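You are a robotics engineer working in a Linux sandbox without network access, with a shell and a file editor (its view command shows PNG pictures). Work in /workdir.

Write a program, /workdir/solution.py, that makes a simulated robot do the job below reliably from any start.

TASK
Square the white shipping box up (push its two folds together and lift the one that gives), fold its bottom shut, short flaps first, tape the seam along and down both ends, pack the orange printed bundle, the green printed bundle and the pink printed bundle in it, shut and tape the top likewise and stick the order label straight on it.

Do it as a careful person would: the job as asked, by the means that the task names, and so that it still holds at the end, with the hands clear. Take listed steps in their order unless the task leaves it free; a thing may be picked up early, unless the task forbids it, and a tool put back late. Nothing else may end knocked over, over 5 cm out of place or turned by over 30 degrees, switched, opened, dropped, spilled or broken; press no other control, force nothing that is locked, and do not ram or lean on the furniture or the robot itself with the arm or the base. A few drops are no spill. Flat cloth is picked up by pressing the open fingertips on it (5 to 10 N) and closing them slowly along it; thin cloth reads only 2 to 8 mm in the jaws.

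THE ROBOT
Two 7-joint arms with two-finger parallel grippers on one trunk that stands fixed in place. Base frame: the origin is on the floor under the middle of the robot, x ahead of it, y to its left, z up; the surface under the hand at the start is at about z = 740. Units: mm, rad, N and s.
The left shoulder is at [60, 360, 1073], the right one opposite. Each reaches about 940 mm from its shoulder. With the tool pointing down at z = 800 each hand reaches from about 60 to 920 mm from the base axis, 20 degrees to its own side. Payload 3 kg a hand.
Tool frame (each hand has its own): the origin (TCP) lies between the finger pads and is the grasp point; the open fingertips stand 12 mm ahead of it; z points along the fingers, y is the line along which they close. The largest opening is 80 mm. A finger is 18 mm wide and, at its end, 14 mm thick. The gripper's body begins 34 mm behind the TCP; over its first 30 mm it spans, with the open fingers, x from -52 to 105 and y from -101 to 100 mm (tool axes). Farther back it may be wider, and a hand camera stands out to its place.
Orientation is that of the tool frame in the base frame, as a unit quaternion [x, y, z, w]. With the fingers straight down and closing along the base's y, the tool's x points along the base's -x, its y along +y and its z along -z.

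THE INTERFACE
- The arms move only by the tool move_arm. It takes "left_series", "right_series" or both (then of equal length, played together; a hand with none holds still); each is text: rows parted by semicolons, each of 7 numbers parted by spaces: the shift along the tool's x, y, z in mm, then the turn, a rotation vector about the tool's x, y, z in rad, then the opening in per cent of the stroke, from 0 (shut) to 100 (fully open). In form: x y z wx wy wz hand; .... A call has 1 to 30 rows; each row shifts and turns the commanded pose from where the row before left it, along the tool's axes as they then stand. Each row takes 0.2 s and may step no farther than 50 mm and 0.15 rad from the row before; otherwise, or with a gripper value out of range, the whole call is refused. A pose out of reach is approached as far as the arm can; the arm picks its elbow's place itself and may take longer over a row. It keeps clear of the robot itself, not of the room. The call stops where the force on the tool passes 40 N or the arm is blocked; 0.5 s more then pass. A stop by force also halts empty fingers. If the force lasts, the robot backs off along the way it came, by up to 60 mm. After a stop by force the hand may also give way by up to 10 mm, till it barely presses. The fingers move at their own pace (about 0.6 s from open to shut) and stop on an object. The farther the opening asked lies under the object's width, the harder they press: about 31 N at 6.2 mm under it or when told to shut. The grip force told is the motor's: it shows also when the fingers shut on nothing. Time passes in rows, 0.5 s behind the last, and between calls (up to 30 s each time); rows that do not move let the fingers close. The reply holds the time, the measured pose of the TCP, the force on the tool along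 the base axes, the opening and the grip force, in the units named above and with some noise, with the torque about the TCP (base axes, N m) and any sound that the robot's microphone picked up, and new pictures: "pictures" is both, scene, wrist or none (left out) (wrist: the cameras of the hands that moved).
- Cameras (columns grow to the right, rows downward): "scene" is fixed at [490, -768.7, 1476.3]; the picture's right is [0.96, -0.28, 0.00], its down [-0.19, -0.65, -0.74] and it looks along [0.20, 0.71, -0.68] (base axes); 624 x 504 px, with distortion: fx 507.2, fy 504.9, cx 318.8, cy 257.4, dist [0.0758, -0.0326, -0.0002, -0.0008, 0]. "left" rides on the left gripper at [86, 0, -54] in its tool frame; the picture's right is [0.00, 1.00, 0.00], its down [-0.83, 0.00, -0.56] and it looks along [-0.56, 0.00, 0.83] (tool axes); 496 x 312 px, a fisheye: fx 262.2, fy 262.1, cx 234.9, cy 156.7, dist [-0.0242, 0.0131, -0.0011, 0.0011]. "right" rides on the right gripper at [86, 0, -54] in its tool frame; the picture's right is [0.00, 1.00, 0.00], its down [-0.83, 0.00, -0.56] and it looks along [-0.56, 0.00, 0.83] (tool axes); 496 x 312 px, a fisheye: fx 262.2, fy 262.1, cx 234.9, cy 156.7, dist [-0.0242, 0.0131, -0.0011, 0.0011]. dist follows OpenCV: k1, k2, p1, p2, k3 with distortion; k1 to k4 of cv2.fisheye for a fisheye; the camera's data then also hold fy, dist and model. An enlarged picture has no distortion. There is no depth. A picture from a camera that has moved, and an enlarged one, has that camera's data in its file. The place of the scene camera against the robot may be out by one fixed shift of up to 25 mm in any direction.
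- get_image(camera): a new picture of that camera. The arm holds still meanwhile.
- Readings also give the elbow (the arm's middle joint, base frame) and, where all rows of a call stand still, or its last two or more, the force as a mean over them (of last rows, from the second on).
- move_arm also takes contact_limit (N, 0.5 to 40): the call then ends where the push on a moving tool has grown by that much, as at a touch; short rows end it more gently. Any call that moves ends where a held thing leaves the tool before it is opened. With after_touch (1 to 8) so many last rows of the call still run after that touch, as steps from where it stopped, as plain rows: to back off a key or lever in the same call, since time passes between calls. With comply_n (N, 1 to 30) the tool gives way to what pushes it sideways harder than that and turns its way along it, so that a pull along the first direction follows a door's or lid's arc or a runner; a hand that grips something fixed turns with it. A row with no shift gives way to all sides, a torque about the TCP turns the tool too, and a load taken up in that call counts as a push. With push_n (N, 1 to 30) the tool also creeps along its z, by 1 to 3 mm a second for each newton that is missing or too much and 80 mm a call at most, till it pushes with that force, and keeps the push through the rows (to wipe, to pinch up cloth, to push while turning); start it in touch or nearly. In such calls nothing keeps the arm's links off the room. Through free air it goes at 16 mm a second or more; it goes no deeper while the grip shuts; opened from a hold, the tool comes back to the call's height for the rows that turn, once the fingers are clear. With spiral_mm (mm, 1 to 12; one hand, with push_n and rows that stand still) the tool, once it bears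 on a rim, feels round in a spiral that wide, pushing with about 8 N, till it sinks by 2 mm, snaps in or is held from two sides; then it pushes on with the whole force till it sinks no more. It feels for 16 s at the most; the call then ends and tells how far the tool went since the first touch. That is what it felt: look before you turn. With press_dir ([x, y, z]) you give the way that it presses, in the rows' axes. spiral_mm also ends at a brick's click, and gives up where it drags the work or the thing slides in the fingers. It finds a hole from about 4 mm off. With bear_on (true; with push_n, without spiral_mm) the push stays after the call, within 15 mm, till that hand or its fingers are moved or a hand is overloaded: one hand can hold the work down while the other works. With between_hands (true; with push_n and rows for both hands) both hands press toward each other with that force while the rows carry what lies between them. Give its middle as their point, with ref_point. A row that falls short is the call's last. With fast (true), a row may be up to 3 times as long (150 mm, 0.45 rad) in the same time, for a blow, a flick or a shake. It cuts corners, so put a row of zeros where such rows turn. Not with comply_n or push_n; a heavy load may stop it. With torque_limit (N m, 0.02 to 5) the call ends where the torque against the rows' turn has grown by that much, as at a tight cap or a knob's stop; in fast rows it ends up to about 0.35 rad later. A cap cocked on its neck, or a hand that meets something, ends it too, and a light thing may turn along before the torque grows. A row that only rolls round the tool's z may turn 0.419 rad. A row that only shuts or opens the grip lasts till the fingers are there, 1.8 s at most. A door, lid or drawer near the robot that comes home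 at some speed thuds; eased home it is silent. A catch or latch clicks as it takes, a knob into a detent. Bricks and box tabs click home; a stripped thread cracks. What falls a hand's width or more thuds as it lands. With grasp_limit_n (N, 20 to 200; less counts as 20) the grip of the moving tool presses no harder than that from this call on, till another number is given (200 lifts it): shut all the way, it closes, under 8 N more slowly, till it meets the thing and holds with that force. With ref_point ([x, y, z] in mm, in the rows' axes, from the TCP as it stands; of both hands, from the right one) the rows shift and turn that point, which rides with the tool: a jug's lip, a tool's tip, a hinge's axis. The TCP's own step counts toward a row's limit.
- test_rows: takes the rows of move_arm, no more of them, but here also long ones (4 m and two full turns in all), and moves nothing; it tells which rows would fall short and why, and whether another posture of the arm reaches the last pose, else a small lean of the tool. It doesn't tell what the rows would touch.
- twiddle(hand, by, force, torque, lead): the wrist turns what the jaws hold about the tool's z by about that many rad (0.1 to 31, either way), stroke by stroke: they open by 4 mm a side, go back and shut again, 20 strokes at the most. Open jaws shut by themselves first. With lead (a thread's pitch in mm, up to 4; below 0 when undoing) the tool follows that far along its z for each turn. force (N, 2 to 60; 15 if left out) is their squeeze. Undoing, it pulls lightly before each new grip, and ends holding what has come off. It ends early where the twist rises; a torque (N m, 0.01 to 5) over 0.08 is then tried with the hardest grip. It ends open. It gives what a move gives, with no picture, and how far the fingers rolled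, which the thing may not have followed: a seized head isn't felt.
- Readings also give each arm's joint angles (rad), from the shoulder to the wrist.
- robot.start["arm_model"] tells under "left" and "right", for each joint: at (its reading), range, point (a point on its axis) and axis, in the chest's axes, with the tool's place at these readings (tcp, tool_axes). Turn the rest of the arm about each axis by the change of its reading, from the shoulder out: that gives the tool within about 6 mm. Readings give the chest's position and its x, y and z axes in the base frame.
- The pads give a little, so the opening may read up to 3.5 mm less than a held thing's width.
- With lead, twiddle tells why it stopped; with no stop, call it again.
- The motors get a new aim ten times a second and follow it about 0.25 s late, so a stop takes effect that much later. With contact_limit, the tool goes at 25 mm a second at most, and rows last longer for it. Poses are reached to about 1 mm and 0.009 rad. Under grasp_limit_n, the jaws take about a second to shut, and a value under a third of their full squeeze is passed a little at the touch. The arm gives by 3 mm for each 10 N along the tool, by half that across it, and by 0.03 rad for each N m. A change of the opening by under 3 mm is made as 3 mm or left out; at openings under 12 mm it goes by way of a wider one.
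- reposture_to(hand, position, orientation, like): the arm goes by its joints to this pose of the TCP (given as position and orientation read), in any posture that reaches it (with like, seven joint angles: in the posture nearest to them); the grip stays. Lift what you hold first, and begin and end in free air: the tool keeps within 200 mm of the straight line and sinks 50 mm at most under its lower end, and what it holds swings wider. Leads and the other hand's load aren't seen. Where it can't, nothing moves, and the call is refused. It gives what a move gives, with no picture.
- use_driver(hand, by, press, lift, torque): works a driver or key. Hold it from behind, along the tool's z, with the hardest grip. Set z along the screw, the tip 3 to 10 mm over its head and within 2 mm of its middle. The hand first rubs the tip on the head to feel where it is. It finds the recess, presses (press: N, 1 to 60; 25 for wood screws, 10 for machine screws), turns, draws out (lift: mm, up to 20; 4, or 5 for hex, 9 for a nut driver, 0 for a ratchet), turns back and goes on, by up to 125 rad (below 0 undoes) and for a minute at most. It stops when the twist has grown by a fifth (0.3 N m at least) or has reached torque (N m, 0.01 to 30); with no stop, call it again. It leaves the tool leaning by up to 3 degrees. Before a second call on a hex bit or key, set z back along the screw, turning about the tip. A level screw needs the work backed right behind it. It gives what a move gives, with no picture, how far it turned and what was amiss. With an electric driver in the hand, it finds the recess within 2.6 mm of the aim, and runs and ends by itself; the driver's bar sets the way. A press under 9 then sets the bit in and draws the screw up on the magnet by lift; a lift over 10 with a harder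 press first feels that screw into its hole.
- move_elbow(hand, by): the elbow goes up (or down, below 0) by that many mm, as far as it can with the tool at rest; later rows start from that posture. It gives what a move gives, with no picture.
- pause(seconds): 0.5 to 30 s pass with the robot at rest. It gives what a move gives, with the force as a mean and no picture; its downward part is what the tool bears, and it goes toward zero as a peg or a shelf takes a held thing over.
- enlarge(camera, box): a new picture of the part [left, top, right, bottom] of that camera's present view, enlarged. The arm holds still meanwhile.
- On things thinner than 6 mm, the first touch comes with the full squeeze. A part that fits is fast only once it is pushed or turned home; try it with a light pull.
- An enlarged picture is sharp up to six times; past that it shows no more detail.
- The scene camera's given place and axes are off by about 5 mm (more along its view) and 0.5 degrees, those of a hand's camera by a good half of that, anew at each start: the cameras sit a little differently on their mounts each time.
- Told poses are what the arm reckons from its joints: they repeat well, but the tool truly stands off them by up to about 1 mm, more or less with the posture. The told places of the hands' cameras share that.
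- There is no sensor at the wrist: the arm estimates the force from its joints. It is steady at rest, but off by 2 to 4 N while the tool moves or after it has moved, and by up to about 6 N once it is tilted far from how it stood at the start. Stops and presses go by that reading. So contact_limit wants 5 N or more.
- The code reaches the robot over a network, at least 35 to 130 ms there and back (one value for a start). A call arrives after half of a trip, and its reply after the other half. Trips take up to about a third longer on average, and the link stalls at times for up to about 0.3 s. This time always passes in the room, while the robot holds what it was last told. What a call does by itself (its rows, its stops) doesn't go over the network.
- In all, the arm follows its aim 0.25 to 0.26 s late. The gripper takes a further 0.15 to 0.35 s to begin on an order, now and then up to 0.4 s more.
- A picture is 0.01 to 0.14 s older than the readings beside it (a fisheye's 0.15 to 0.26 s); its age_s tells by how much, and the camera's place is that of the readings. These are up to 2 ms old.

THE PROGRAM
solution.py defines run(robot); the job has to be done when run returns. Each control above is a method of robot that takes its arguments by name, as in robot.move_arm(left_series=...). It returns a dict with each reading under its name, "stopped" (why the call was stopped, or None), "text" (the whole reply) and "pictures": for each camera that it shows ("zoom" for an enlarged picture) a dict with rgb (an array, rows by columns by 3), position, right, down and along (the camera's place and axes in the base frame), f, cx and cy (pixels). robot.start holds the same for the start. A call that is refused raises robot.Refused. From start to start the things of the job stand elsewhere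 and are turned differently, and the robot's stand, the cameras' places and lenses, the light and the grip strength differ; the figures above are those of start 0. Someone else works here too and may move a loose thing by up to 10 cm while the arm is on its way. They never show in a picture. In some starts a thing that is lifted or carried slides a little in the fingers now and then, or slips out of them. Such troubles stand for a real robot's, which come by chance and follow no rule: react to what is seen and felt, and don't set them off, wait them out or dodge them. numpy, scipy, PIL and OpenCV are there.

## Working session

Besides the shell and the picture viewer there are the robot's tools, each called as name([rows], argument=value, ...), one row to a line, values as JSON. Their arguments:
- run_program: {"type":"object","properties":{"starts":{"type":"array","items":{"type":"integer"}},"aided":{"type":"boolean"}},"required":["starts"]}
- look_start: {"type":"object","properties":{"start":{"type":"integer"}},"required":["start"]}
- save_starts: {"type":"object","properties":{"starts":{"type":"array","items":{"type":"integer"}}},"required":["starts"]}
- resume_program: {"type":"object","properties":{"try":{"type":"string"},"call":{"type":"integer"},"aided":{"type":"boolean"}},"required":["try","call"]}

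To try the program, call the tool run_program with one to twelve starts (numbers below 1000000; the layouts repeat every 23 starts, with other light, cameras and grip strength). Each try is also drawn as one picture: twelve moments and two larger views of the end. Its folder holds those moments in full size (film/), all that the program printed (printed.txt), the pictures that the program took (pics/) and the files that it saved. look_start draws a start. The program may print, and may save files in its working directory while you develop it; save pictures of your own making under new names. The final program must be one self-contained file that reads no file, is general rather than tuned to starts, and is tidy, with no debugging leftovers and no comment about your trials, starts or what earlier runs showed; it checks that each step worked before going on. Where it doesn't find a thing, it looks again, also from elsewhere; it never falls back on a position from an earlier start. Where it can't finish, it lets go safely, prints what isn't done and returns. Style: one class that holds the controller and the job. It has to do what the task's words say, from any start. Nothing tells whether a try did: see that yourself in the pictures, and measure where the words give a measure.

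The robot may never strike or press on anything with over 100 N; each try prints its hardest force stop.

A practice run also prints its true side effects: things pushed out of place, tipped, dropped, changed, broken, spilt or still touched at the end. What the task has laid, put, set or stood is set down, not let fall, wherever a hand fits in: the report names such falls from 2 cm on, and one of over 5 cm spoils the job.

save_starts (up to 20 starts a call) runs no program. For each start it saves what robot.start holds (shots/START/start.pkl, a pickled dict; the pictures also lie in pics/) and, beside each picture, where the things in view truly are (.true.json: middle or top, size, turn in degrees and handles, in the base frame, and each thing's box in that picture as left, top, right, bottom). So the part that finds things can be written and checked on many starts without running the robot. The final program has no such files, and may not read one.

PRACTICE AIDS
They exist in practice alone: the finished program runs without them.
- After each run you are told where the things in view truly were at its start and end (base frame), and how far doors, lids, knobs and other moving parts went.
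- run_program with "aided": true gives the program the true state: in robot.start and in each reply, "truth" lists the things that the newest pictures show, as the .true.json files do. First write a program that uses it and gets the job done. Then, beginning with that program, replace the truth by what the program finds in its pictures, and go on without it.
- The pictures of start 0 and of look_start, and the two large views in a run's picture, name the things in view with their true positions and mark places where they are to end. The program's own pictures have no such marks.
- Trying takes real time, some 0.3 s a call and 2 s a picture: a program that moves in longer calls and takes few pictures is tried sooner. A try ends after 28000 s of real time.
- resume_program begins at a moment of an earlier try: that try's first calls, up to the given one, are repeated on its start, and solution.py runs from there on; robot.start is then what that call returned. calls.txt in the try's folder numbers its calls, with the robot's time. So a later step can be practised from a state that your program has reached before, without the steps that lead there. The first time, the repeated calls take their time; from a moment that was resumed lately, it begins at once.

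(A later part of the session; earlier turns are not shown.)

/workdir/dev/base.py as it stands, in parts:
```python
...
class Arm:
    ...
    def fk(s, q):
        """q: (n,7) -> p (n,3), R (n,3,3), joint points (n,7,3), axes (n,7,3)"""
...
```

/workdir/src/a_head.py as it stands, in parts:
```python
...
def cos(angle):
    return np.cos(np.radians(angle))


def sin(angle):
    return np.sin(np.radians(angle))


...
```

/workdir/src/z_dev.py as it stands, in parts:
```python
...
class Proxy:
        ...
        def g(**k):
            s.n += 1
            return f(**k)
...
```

```bash
cd /workdir; cat dev/lay.py | head -40; cat > /tmp/b.py <<'E'
import json, numpy as np, glob, pickle, sys
sys.path.insert(0,'/workdir/dev')
for s in range(20):
    T={}
    for f in glob.glob(f'/workdir/shots/{s}/pics/*.true.json')+glob.glob(f'/workdir/shots/{s}/*.true.json'):
        d=json.load(open(f)); d=d if isinstance(d,list) else d.get('things',d)
        for t in d: T[t['name']]=t
    o=[]
    for c in ('orange','green','pink'):
        t=T.get(c+' printed bundle')
        if t is None: o.append('   ?   '); continue
        x,y=t['centre'][:2]; e=np.array([np.cos(np.radians(t['yaw'])),np.sin(np.radians(t['yaw']))])
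        d=min(np.hypot(*(np.array([x,y])+k*65*e-[60,360])) for k in(-1,1))
        o.append('(%4d %4d %4d r%d)'%(x,y,t['yaw'],d))
    b=T.get('white shipping box front wall') or T.get('white shipping box inside'); g=T.get('red tape gun'); l=T.get('order label')
    print(s,*o,'box',b and [int(v) for v in b.get('centre',b.get('top'))[:2]],b and b['yaw'],'gun',g and [int(v) for v in g['centre'][:2]],g and g['yaw'],'lab',l and [int(v) for v in l['centre'][:2]],l and l['yaw'])
from base import *
st=pickle.load(open('/workdir/shots/0/start.pkl','rb'))
A=Arm(st,'right'); q=np.array(st['right_joint angles'])
for d in (0,0.5):
    q2=q.copy(); q2[6]+=d; R=A.fk(q2)[1][0]; print(q2[6], np.degrees(np.arctan2(R[1,0],R[0,0])))
E
python3 /tmp/b.py
```

```text
import sys; sys.path.insert(0,'dev')
from base import *
ims=[]
for s in range(20):
    st=pickle.load(open(f'shots/{s}/start.pkl','rb'))
    T={}
    for cam in ('scene','left','right'):
        for t in json.load(open(f'shots/{s}/pics/000_{cam}.true.json'))['things']: T[t['name']]=t
    c=st['pictures']['scene']; k=3.
    im=ortho(c,[1250,750,740],[0,-k,0],[-k,0,0],500,270)[:,:,::-1].copy()
    def px(p): return (int((750-p[1])/k),int((1250-p[0])/k))
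    def rect(cx,cy,l,w,yaw,col):
        e=np.array([np.cos(np.radians(yaw)),np.sin(np.radians(yaw))]); f=np.array([-e[1],e[0]])
        P=[np.array([cx,cy])+a*l/2*e+b*w/2*f for a,b in((1,1),(1,-1),(-1,-1),(-1,1))]
        cv2.polylines(im,[np.array([px(p) for p in P])],True,col,1)
    o=[]
    for n,t in T.items():
        if 'size' in t and 'centre' in t:
            if n=='white shipping box':
                e=np.array([np.cos(np.radians(t['yaw'])),np.sin(np.radians(t['yaw']))]); cc=np.array(t['centre'][:2])+80*e
                rect(*cc,430,251,t['yaw'],(0,255,255))
            else: rect(*t['centre'][:2],*t['size'][:2],t['yaw'],(0,0,255))
            o.append('%s(%d,%d,%d)'%(n.split()[0][:3]+n.split()[-1][0],*t['centre'][:2],t['yaw']))
    for x in (550,600): cv2.line(im,px([x,750]),px([x,-750]),(0,255,0),1)
    rect(665,-60,277,167,-20,(255,0,255))
    cv2.putText(im,str(s),(5,20),0,0.7,(0,255,0),2); ims.append(im)
    print(s,' '.join(sorted(o)))
cv2.imwrite('/tmp/m.png',np.vstack([np.hstack(ims[i:i+4]) for i in range(0,20,4)]))
0 ( 728  265    1 r610) ( 734  340   -1 r609) ( 692  502  147 r604) box [663, 70] -90.0 gun [742, -326] 2.0 lab [773, -465] -90.0
1 ( 696  145    5 r612) ( 728  234   -3 r615) ( 723  315    6 r600) box [615, -69] -96.0 gun None None lab [711, -589] -100.0
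2 ( 747  253   -5 r630) ( 790  336    5 r665) ( 821  405 -180 r697) box [685, 65] -93.0 gun [751, -307] 5.0 lab [797, -504] -75.0
3 ( 853  -87  -90 r880) ( 749  271 -165 r635) ( 842  438  -11 r723) box [633, 48] -89.0 gun [742, -357] -1.0 lab [691, -555] -67.0
4 ( 731  357   -2 r606) ( 729  480    0 r615) ( 709  568 -179 r619) box [631, 132] -94.0 gun None None lab [833, -398] -78.0
5 ( 897  216  180 r785) ( 805  300    4 r683) ( 834  398  165 r713) box [642, 12] -74.0 gun [773, -357] 2.0 lab [875, -541] -110.0
6 ( 778  265    1 r660) ( 784  340   -1 r659) ( 742  463  -19 r632) box [713, 70] -90.0 gun [792, -326] 2.0 lab [823, -465] -90.0
7 ( 733  300   -4 r610) ( 843  400    2 r719) ( 779  493  -15 r673) box [627, 111] -86.0 gun None None lab [897, -426] -92.0
8 ( 714  252   -3 r598) ( 603  434   99 r550) ( 801  433  -82 r744) box [663, 70] -90.0 gun [732, -285] 0.0 lab [695, -482] -95.0
9 ( 728  265    1 r610) ( 734  340   -1 r609) ( 740  415    0 r617) box [663, 70] -90.0 gun [742, -326] 2.0 lab [773, -465] -90.0
10 ( 744  346 -174 r619) ( 785  444   -1 r665) ( 719  562  160 r638) box [689, 150] -99.0 gun [779, -245] 5.0 lab [756, -412] -81.0
11 ( 777  271    3 r658) ( 734  340   -1 r609) ( 707  462  148 r607) box [696, 88] -87.0 gun [741, -297] -6.0 lab [731, -485] -102.0
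12 ( 865  190  176 r758) ( 837  299   -8 r714) ( 776  466  -23 r669) box [659, -9] -77.0 gun [772, -345] 4.0 lab [715, -538] -98.0
13 ( 728  215    1 r620) ( 734  290   -1 r612) ( 751  448  126 r667) box [663, 20] -90.0 gun [742, -376] 2.0 lab [773, -515] -90.0
14 ( 719  241  -31 r609) ( 827  454    2 r708) ( 790  365    0 r665) box [713, 20] -90.0 gun [792, -376] 2.0 lab [823, -515] -90.0
15 ( 728  215    1 r620) ( 734  290   -1 r612) ( 794  407  -10 r672) box [663, 20] -90.0 gun [742, -376] 2.0 lab [773, -515] -90.0
16 ( 783  159    5 r689) ( 763  240  176 r648) ( 922  374 -167 r798) box [653, -30] -90.0 gun None None lab [768, -615] -70.0
17 ( 758  202   -1 r652) ( 782  281   -2 r661) ( 839  389  -16 r718) box [640, -6] -85.0 gun None None lab [785, -551] -85.0
18 ( 764  314   -2 r640) ( 761  396   -1 r637) ( 815  539   26 r712) box [673, 103] -87.0 gun None None lab [883, -445] -112.0
19 ( 747  210    3 r640) ( 927  296 -178 r804) ( 785  449   -8 r667) box [642, -11] -83.0 gun [802, -348] -9.0 lab [737, -538] -81.0
0.251 179.87221247394274
0.751 151.22432292395027
```

```bash
cd /workdir; for r in 020 021 022 023 024 025 026 027 028 029; do echo "=========== $r"; sed -n '/^def job/,$p' runs/${r}_start0/solution.py | cut -c1-200 | head -14;  done 2>/dev/null | head -120
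```

```text
=========== 020
=========== 021
=========== 022
=========== 023
=========== 024
=========== 025
=========== 026
=========== 027
=========== 028
=========== 029
def job(b, robot):
    C, GA = (655, -90), 20
    def pin(sg, c, g, z, o):
        u, n = axes(g); return (np.array([*c, z]) + sg * 136.5 * u, frame(-Z, x=-n), o)
    def both(f, seq, **k): b.move(left=[f(-1, *q) for q in seq], right=[f(1, *q) for q in seq], **k)
    both(pin, [((651, 15), 90, 1080, 40), ((651, 15), 90, 974, 40)])
    both(pin, [((651, 15), 90, 974, 0)], hold=4)
    both(pin, [((651, 15), 90, 990, 0)] + [(np.array((651, 15)) * (1 - s) + np.array(C) * s, 90 + (GA - 90) * s, 990, 0) for s in np.linspace(0, 1, 14)] + [(C, GA, 974, 0)], step=20, hold=1)
    both(pin, [(C, GA, 974, 40)], hold=4); both(pin, [(C, GA, 1015, 100)]); snap(b, 'yawed')
    u, n = axes(GA); c = np.array([*C, 909.])
    def f(sg, v, w, t=0):
        R = rot(np.cross(Z, sg * u), t if sg > 0 else 5) @ frame(-Z, x=-n)
        inner = np.sign(R[:, 1] @ (-sg * u))
        return (c + sg * (135 - v) * u + w * Z - R @ [0, 40 * inner, 12], R, 100)
```

```bash
cd /workdir; sed -n '/^def job/,$p' runs/029_start0/solution.py | cut -c1-220 | tail -n +12; cut -c1-200 runs/029_start0/printed.txt | head -30;  for r in 027 028 ; do echo "=========== $r"; sed -n '/^def run/,$p' runs/${r}_start0/solution.py | cut -c1-200 | head -30;  done
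```

```text
        R = rot(np.cross(Z, sg * u), t if sg > 0 else 5) @ frame(-Z, x=-n)
        inner = np.sign(R[:, 1] @ (-sg * u))
        return (c + sg * (135 - v) * u + w * Z - R @ [0, 40 * inner, 12], R, 100)
    both(f, [(0, 95, -15), (-24, 95, -20), (-24, 50, -20)]); snap(b, 'near')
    both(f, [(8, 45, -10), (20, 25, -3), (22, 0), (19, -20), (15, -36)], step=6, hold=1); snap(b, 'fold')
    b.take(robot.pause(seconds=30))
    both(f, [(22, 0), (20, 60, -5), (20, 130, -15)], step=10); snap(b, 'short')
    c[2] = 912
    def g(sg, psi, r, t, gap=0, du=0):
        R = rot(np.cross(Z, sg * n), t) @ frame(-Z, x=sg * n); a = np.radians(psi)
        e = np.cos(a) * Z - np.sin(a) * sg * n; m = np.sin(a) * Z + np.cos(a) * sg * n
        return (c + sg * 81.7 * n + du * u + r * e + (1.7 + 9 * abs(R[:, 0] @ m) + gap) * m - 12 * R[:, 2], R, 0)
    def go(l, r, **k): b.move(left=[g(1, *q) for q in l], right=[g(-1, *q) for q in r], **k)
    b.move(left=[([560, 200, 1100], rot(Z, a) @ frame(-Z, x=-n), 0) for a in (0, -90, -180)], right=[(None,), (None,), ([640, -250, 1100],)]); print(b.last['left_joint angles'])
    go([(0, 130, 15, 15), (0, 45, 15, 12)], [(0, 130, 15, 15), (0, 55, 15, 12)]); snap(b, 'lnear')
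    go([(a, 45, 15) for a in (0, 5, 10, 12)], [(a, 55, 15) for a in (0, 10, 20, 30)], step=6, hold=1); snap(b, 'p1')
    go([(a, 45, 15) for a in (8, 4, 0)], [(a, 55 - max(0, a - 60) / 3, 22) for a in (40, 50, 60, 70, 80, 90)] + [(90, 45, 22, -3)], step=6, hold=1); snap(b, 'p2')
    go([(a, 48, 22) for a in range(0, 91, 10)] + [(90, 48, 22, -3)], [(90, 45, 22, -3)], step=6, hold=1); snap(b, 'p3')
    b.take(robot.pause(seconds=30))
    s = [(a, 48, 22) for a in (80, 70, 60, 50)] + [(10, 130, 15)]; go(s, s, step=10); snap(b, 'lrel')
    def hold(w, s=-105, t=40):
        R = rot(np.cross(Z, -u), t) @ frame(-Z, x=-u)
        return (c + s * u + (w + 1.7) * Z - R @ [9, 0, 12], R, 60)
    b.move(right=[([640, -300, 1050], b.ori('right'), 100), ([640, -347, 950], DOWN, 100)])
    b.move(left=[hold(130, t=0), hold(80)]); print(b.last['left_joint angles'])
    b.move(left=[hold(-3)], step=6, hold=1); snap(b, 'hold')
    b.move(right=[([684, -346, 830], DOWN, 70), ([684, -346, 769],)], step=20); b.move(right=(None, None, 0), hold=4)
    b.move(right=[([684, -346, 1000],)], step=20); snap(b, 'lifted')
yawed t=216 L[ 526 -43 1015] f[-1.2 -0.9 -0.1] w80 e1 R[ 783 -137 1016] f[ 1.3 -0.4 -0.3] w80 e1
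      BOX[627, -167, 866] y-20 t90 Bw=90 bbf=0 fbf=1 ftf=1 lbf=0 ltf=0 lw=90 rbf=0 rtf=0 rw=90
near t=217 L[466 -21 968] f[-1.8 0.8 0. ] w80 e1 R[ 836 -156 984] f[ 1.8 -1.2 1.3] w80 e1
      BOX[621, -165, 866] y-20 t90 Bw=90 bbf=0 fbf=1 lbf=2 ltf=0 lw=90 rbf=7 rtf=0 rw=90
fold t=223 L[504 -35 884] f[ 2.3 -1.2 4. ] w80 e2 R[ 805 -143 887] f[-0.9 1.7 3.9] w80 e2
      BOX[627, -166, 866] y-20 t90 Bw=90 bbf=0 fbf=1 ftf=0 lbf=154 ltf=0 lw=90 rbf=154 rtf=0 rw=90
short t=258 L[ 508 -37 1047] f[ 0.3 0.4 -1.9] w80 e1 R[ 797 -142 1061] f[ 1.2 -1.1 -1.6] w80 e0
      BOX[626, -166, 866] y-20 t90 Bw=90 bbf=0 fbf=1 ftf=0 lbf=94 ltf=0 lw=90 rbf=94 rtf=0 rw=90
[0.377, -0.087, -0.066, 2.094, -0.005, 1.133, -1.614]
lnear t=267 L[692 10 969] f[-0.3 0.6 -0.3] w0 e1 R[ 618 -192 979] f[ 0.6 0.1 -1.4] w0 e1
      BOX[626, -166, 866] y-20 t90 Bw=90 bbf=0 btf=1 fbf=1 ftf=0 lbf=94 ltf=0 lw=90 rbf=94 rtf=0 rw=90
p1 t=269 L[686 -6 970] f[ 2.4 8.9 -1.1] w0 e5 R[ 633 -153 976] f[-2.4 -8.3 -0.1] w0 e3
      BOX[628, -162, 866] y-20 t90 Bw=90 bbf=13 btf=1 fbf=23 ftf=0 lbf=94 ltf=0 lw=90 rbf=94 rtf=0 rw=90
p2 t=273 L[688 -1 969] f[-0.7 0.1 -0.9] w0 e1 R[ 642 -127 932] f[-0.4 2.5 8.2] w0 e7
      BOX[625, -168, 866] y-20 t90 Bw=90 bbf=1 btf=-0 fbf=85 ftf=6 lbf=94 ltf=0 lw=90 rbf=94 rtf=0 rw=90
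p3 t=278 L[669 -53 936] f[-3.6 5. 18. ] w0 e11 R[ 641 -129 927] f[-0.5 -0.7 0.1] w0 e2
      BOX[606, -220, 866] y-19 t90 Bw=92 bbf=-0 btf=-3 fbf=60 ftf=3 lbf=94 ltf=0 lw=88 rbf=94 rtf=0 rw=88
lrel t=312 L[ 679 -22 1054] f[-0.1 0.2 -2. ] w0 e1 R[ 630 -158 1054] f[ 0.3 0.2 -0.4] w0 e1
      BOX[607, -220, 866] y-19 t90 Bw=92 bbf=1 btf=-1 fbf=49 ftf=2 lbf=94 ltf=0 lw=88 rbf=94 rw=88
[0.813, 0.204, -0.187, 2.168, -1.028, 0.171, 1.26]
FAIL t=322 stopped in row 13 (left hand): the force on the tool passed it L[553 -54 964] f[-1.6 2.5 -0.3] w48 e0 R[ 640 -347 950] f[ 0.4 -0.3 0.3] w80 e1
FAILED stopped in row 13 (left hand): the force on the tool passed its limit at 48 N (the readings are from after the stop); the commanded pose is now the measured one
failed t=322 stopped in row 13 (left hand): the force on the tool passed it L[553 -54 964] f[-1.6 2.5 -0.3] w48 e0 R[ 640 -347 950] f[ 0.4 -0.3 0.3] w80 e1
      BOX[608, -222, 866] y-19 t90 Bw=92 bbf=1 btf=-1 fbf=49 ftf=2 lbf=94 ltf=0 lw=88 rbf=94 rw=88
=========== 027
def run(robot):
    b = Bot(robot)
    b.grip['left'] = 60
    b.move(left=(b.pos('left') + [0, 0, -1],), hold=2); b.show('eased')
    G = Gun([636.5, -10, 914], 45.7)
    b.move(right=[([684, -346, 830], DOWN, 70), ([684, -346, 769],)], step=20); b.move(right=(None, None, 0), hold=4)
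    b.move(right=[([684, -346, 1000],)], step=20); b.show('lifted')
    path = [G.at(200, 40, -45), G.at(150, -55, -45), G.at(150, 12, -45), G.at(135, 12, 0), G.at(0, 12, 0), G.at(-135, 12, 0), G.at(-150, 0, 45), G.at(-150, -60, 45)]
    A = arms(b)['right']; A.report(path)
    q = np.array(b.last['right_joint angles'])
    p0, R0 = b.cmd['right']; p1, R1, _ = G.at(230, 60, -45)
    for yaw in (0, 45, 90, 135):
        Rm = rot(Z, yaw) @ R0
        way = [(p0, rot(Z, a) @ R0) for a in np.linspace(0, yaw, 6)] + [(p0 + (p1 - p0) * s, Rm @ Rot.from_rotvec(Rot.from_matrix(Rm.T @ R1).as_rotvec() * s).as_matrix()) for s in np.linspace(0, 1, 10
        print(yaw); A.report(way, q=q)
=========== 028
def run(robot):
    b = Bot(robot)
    C, GA = (665, -70), 18
    def pin(sg, c, g, z, o):
        u, n = axes(g); return (np.array([*c, z]) + sg * 136.5 * u, frame(-Z, x=-n), o)
    def both(f, seq, **k): b.move(left=[f(-1, *q) for q in seq], right=[f(1, *q) for q in seq], **k)
    both(pin, [((651, 15), 90, 1080, 40), ((651, 15), 90, 974, 40)])
    both(pin, [((651, 15), 90, 974, 0)], hold=4)
    both(pin, [((651, 15), 90, 990, 0)] + [(np.array((651, 15)) * (1 - s) + np.array(C) * s, 90 + (GA - 90) * s, 990, 0) for s in np.linspace(0, 1, 14)] + [(C, GA, 974, 0)], step=20, hold=1)
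    both(pin, [(C, GA, 974, 40)], hold=4); both(pin, [(C, GA, 1015, 100)]); snap(b, 'yawed')
    u, n = axes(GA); c = np.array([*C, 909.])
    def f(sg, v, w, t=0):
        R = rot(np.cross(Z, sg * u), t if sg > 0 else 5) @ frame(-Z, x=-n)
        inner = np.sign(R[:, 1] @ (-sg * u))
        return (c + sg * (135 - v) * u + w * Z - R @ [0, 40 * inner, 12], R, 100)
    both(f, [(-24, 100, -10), (-24, 50, -10)]); snap(b, 'near')
    both(f, [(8, 45, -5), (20, 25), (22, 0), (19, -20), (15, -36)], step=6, hold=1); snap(b, 'fold')
    b.take(robot.pause(seconds=30))
    both(f, [(22, 0), (20, 60), (20, 130, -5)], step=10); snap(b, 'short')
    c[2] = 912
    def g(sg, psi, r, t, gap=0, du=0):
        R = rot(np.cross(Z, sg * n), t) @ frame(-Z, x=sg * n); a = np.radians(psi)
        e = np.cos(a) * Z - np.sin(a) * sg * n; m = np.sin(a) * Z + np.cos(a) * sg * n
        return (c + sg * 81.7 * n + du * u + r * e + (1.7 + 9 * abs(R[:, 0] @ m) + gap) * m - 12 * R[:, 2], R, 0)
    def go(l, r, **k): b.move(left=[g(1, *q) for q in l], right=[g(-1, *q) for q in r], **k)
    b.move(left=[([560, 200, 1100], rot(Z, a) @ frame(-Z, x=-n), 0) for a in (0, -90, -180)], right=[(None,), (None,), ([640, -250, 1100],)]); print(b.last['left_joint angles'])
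    go([(0, 130, 15, 15), (0, 45, 15, 12)], [(0, 130, 15, 15), (0, 55, 15, 12)]); snap(b, 'lnear')
    go([(a, 45, 15) for a in (0, 5, 10, 12)], [(a, 55, 15) for a in (0, 10, 20, 30)], step=6, hold=1); snap(b, 'p1')
    go([(a, 45, 15) for a in (8, 4, 0)], [(a, 55 - max(0, a - 60) / 3, 22) for a in (40, 50, 60, 70, 80, 90)] + [(90, 45, 22, -3)], step=6, hold=1); snap(b, 'p2')
    go([(a, 48, 22) for a in range(0, 91, 10)] + [(90, 48, 22, -3)], [(90, 45, 22, -3)], step=6, hold=1); snap(b, 'p3')
```

```bash
cd /workdir; cut -c1-200 runs/043_start0/printed.txt | head -30; cut -c1-260 runs/041_start0/printed.txt | grep -E "tips|\[\("; cut -c1-200 runs/042_start0/printed.txt | head -16;  sed -n '/^def job/,$p' runs/030_start0/solution.py | cut -c1-220;  cut -c1-200 runs/030_start0/printed.txt | head -20
```

```text
[('orange printed bundle', [729.0, 285.0, 754.0]), ('green printed bundle', [733.0, 334.0, 754.0]), ('pink printed bundle', [650.0, -84.0, 761.0])]
[646.2 -88.3 832.5] 18.0
clamp t=693 L[704 90 963] f[-0.3 0.3 -0.8] w0 e0 R[ 639 -112 788] f[ 0.3 -1.2 5.4] w0 e4
      BOX[621, -166, 787] y162 t90 Bw=91 bbf=90 btf=-78 fbf=90 ftf=-86 lbf=90 ltf=101 lw=89 rbf=90 rtf=101
p0 t=702 L[677 3 906] f[-0.2 4.2 -1.3] w0 e1 R[ 639 -112 787] f[ 0.5 -1. 4.3] w0 e3
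      BOX[621, -166, 787] y162 t90 Bw=91 bbf=90 btf=1 fbf=90 ftf=-87 lbf=90 ltf=102 lw=89 rbf=90 rtf=102
p40 t=704 L[665 -34 884] f[-0.5 3.5 -0.4] w0 e1 R[ 639 -112 787] f[ 0.6 -1. 4. ] w0 e3
      BOX[621, -166, 787] y162 t90 Bw=91 bbf=90 btf=41 fbf=90 ftf=-87 lbf=90 ltf=102 lw=89 rbf=90 rtf=102
unclamp t=708 L[665 -34 884] f[-1.2 3.9 0.5] w0 e2 R[ 608 -207 973] f[0.5 0.3 0.2] w0 e1
      BOX[621, -166, 787] y162 t90 Bw=91 bbf=90 btf=41 fbf=90 ftf=-79 lbf=90 ltf=85 lw=89 rtf=88 rw=89
p90 t=712 L[662 -42 849] f[-12.1 -2.1 34.4] w0 e19 R[ 607 -207 973] f[0.8 0.1 0.3] w0 e1
      BOX[620, -162, 788] y161 t90 Bw=91 bbf=90 btf=90 fbf=90 ftf=-79 lbf=90 ltf=90 lw=89 rbf=90 rtf=90
q0 t=722 L[662 -42 849] f[-11. -2.1 34. ] w0 e19 R[ 617 -179 906] f[-0.1 -1.4 -0.2] w0 e1
      BOX[621, -162, 787] y161 t90 Bw=91 bbf=90 btf=90 fbf=90 ftf=-2 lbf=90 ltf=90 lw=89 rbf=90 rtf=90
q40 t=724 L[663 -42 849] f[-10.8 -2.2 33.9] w0 e19 R[ 629 -141 889] f[ 1.1 -2.1 1.4] w0 e1
      BOX[621, -162, 787] y161 t90 Bw=91 bbf=90 btf=90 fbf=90 ftf=38 lbf=90 ltf=90 lw=89 rbf=90 rtf=90
q90 t=727 L[663 -42 849] f[-9.2 -3.4 32.9] w0 e19 R[ 633 -130 849] f[-1.9 6.1 24.1] w0 e14
      BOX[621, -162, 787] y161 t90 Bw=91 bbf=90 btf=90 fbf=90 ftf=90 lbf=90 ltf=90 lw=89 rbf=90 rtf=90
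lrel t=762 L[669 -18 968] f[-0.2 1.3 -1.8] w0 e0 R[ 623 -159 968] f[ 0.2 0.5 -0.8] w0 e0
      BOX[621, -162, 787] y161 t90 Bw=91 bbf=90 btf=30 fbf=90 ftf=30 ltf=86 lw=89 rbf=90 rtf=87 rw=89
    tips 785.9888667096909 [('orang', [664.0, -43.0, 776.0], 9), ('green', [734.0, 340.0, 754.0], 0), ('pink ', [692.0, 502.0, 754.0], 0)]
     [('orang', 0, 42, 761.0, -17.0, 0), ('green', -58, 427, 754.0, -1.0, 0), ('pink ', -150, 567, 754.0, 147.0, 0)]
    tips 807.8150665004572 [('orang', [662.0, -43.0, 761.0], 0), ('green', [636.0, -123.0, 794.0], 11), ('pink ', [692.0, 502.0, 754.0], 0)]
     [('orang', -1, 39, 761.0, -16.0, 0), ('green', -2, -43, 761.0, -20.0, 0), ('pink ', -150, 567, 754.0, 147.0, 0)]
    tips 792.4864698768788 [('orang', [663.0, -39.0, 761.0], 0), ('green', [633.0, -123.0, 761.0], 0), ('pink ', [648.0, -82.0, 779.0], 7)]
     [('orang', -1, 46, 761.0, -17.0, 0), ('green', -2, -44, 761.0, -20.0, 0), ('pink ', -4, 0, 761.0, 161.0, 0)]
near t=617 L[456 -17 888] f[-1. 0.6 0.5] w80 e1 R[ 835 -147 899] f[ 1.7 -1.4 0.6] w80 e1
      BOX[620, -165, 787] y162 t90 Bw=91 btf=-78 ftf=-79 lbf=90 ltf=5 lw=89 rbf=90 rtf=0 rw=89
fold t=621 L[502 -32 821] f[ 1.1 -0.9 6.9] w80 e4 R[ 793 -131 826] f[0.5 0.2 7.2] w80 e5
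      BOX[622, -166, 787] y162 t90 Bw=91 bbf=90 btf=-78 fbf=90 lbf=90 ltf=126 lw=89 rbf=90 rtf=128 rw=89
short t=687 L[500 -32 968] f[-0.2 -0.3 -0.3] w80 e2 R[ 791 -132 979] f[ 2.4 -0.5 -0.2] w80 e1
      BOX[621, -166, 787] y162 t90 Bw=91 bbf=90 btf=-78 ftf=-79 lbf=90 ltf=77 lw=89 rbf=90 rtf=78 rw=89
touch t=692 L[702 77 842] f[-0.8 2. -1.1] w0 e0 R[ 592 -241 843] f[-0.9 -0.5 -0.9] w0 e1
      BOX[623, -162, 787] y161 t90 Bw=91 bbf=90 btf=-78 fbf=90 ftf=-76 lbf=90 ltf=77 rbf=90 rtf=78
p-65 t=694 L[700 72 861] f[-0.7 1.7 -2.2] w0 e1 R[ 594 -235 861] f[-0.6 -0.2 -0.1] w0 e1
      BOX[623, -162, 787] y161 t90 Bw=91 bbf=90 btf=-65 fbf=90 ftf=-62 lbf=90 ltf=77 rbf=90 rtf=78
p-45 t=696 L[695 56 884] f[ 0. 3. -2.2] w0 e1 R[ 600 -220 884] f[-0.9 -1.3 -0.4] w0 e1
      BOX[622, -162, 787] y161 t90 Bw=91 bbf=90 btf=-45 fbf=90 ftf=-42 ltf=77 lw=89 rbf=90 rtf=78 rw=89
p-20 t=699 L[686 30 902] f[ 1.2 3.9 -1.9] w0 e1 R[ 609 -193 903] f[-1.4 -2.1 -1.3] w0 e1
      BOX[623, -163, 788] y161 t90 Bw=91 bbf=90 btf=-21 fbf=90 ftf=-16 ltf=77 lw=89 rbf=90 rtf=78 rw=89
p0 t=702 L[678 7 908] f[ 0.1 3.1 -0.5] w0 e1 R[ 617 -171 909] f[-1.5 -1.7 0.8] w0 e2
      BOX[623, -163, 787] y161 t90 Bw=91 bbf=90 btf=-2 fbf=90 ftf=4 ltf=77 lw=89 rbf=90 rtf=78 rw=89
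def job(b, robot):
    C, GA = (655, -90), 20
    u, n = axes(GA); c = np.array([654, -89.5, 912.])
    def g(sg, psi, r, t, gap=0, du=0):
        R = rot(np.cross(Z, sg * n), t) @ frame(-Z, x=sg * n); a = np.radians(psi)
        e = np.cos(a) * Z - np.sin(a) * sg * n; m = np.sin(a) * Z + np.cos(a) * sg * n
        return (c + sg * 81.7 * n + du * u + r * e + (1.7 + 9 * abs(R[:, 0] @ m) + gap) * m - 12 * R[:, 2], R, 0)
    def go(l, r, **k): b.move(left=[g(1, *q) for q in l], right=[g(-1, *q) for q in r], **k)
    s = [(0, 62, 15, 12), (0, 62, 15)]; go(s, s, step=6)
    for seg in ([5, 10, 15, 20], [25, 30, 35, 40, 45], [50, 55, 60, 65, 70], [75, 80, 85, 90, 93]):
        s = [(a, 62 - max(0, a - 45) * 0.28, 15 + a / 9, -a / 45) for a in seg]; go(s, s, step=6, hold=1); snap(b, 'p%d' % seg[-1])
    b.take(robot.pause(seconds=30))
    s = [(a, 48, 22) for a in (80, 70, 60, 50)] + [(10, 130, 15)]; go(s, s, step=10); snap(b, 'lrel')
    def hold(w, s=-105, t=40):
        R = rot(np.cross(Z, -u), t) @ frame(-Z, x=-u)
        return (c + s * u + (w + 1.7) * Z - R @ [9, 0, 12], R, 60)
    b.move(right=[([640, -300, 1050], b.ori('right'), 100), ([640, -347, 950], DOWN, 100)])
    b.move(left=[hold(130, t=0), hold(80)]); print(b.last['left_joint angles'])
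    b.move(left=[hold(-7)], step=6, hold=1); snap(b, 'hold')
    b.move(right=[([684, -346, 830], DOWN, 70), ([684, -346, 769],)], step=20); b.move(right=(None, None, 0), hold=4)
    b.move(right=[([684, -346, 1000],)], step=20); snap(b, 'lifted')
p20 t=271 L[681 -18 985] f[ 2. 8.6 -1. ] w0 e5 R[ 629 -160 984] f[-2.8 -6.8 -0.5] w0 e2
      BOX[627, -166, 866] y-20 t90 Bw=91 bbf=18 btf=1 fbf=18 ftf=0 lbf=95 ltf=0 lw=89 rbf=94 rtf=0 rw=89
p45 t=274 L[671 -44 972] f[3.1 6.7 0.1] w0 e4 R[ 638 -135 971] f[-3.2 -6.9 -0.2] w0 e3
      BOX[627, -166, 866] y-20 t90 Bw=91 bbf=44 btf=1 fbf=44 ftf=1 lbf=95 ltf=0 lw=89 rbf=94 rtf=0 rw=89
p70 t=278 L[666 -58 948] f[ 0. -1.1 8.8] w0 e6 R[ 643 -121 948] f[-0.9 1. 6.7] w0 e5
      BOX[626, -166, 866] y-20 t90 Bw=91 bbf=67 btf=1 fbf=67 ftf=1 lbf=95 ltf=0 lw=89 rbf=94 rtf=0 rw=89
p93 t=279 L[666 -57 929] f[-1.6 -3.5 7.3] w0 e6 R[ 642 -123 928] f[1.5 4.3 5.2] w0 e5
      BOX[626, -166, 866] y-20 t90 Bw=91 bbf=90 btf=1 fbf=90 ftf=1 lbf=95 ltf=0 lw=89 rbf=94 rtf=0 rw=89
lrel t=314 L[ 679 -22 1053] f[-0.1 0.7 -1.4] w0 e1 R[ 629 -158 1054] f[ 0.5 -0.7 -1.5] w0 e1
      BOX[626, -166, 866] y-20 t90 Bw=91 bbf=53 btf=1 fbf=53 ftf=1 lbf=95 ltf=0 lw=89 rbf=94 rtf=0 rw=89
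[0.78, 0.204, -0.15, 2.166, -1.025, 0.18, 1.257]
hold t=325 L[554 -54 929] f[-0.5 3. 10.3] w48 e7 R[ 640 -347 950] f[ 1.1 -0.3 -0.2] w80 e0
      BOX[626, -167, 866] y-20 t90 Bw=91 bbf=90 btf=1 fbf=90 ftf=1 lbf=95 ltf=0 lw=89 rbf=94 rw=89
lifted t=333 L[554 -54 929] f[-0.5 2.8 10.5] w48 e7 R[ 685 -346 1000] f[ 1.3 -1.4 -4.8] w22 e1
      BOX[626, -167, 866] y-20 t90 Bw=91 bbf=90 btf=1 fbf=90 ftf=1 lbf=95 ltf=0 lw=89 rbf=94
```

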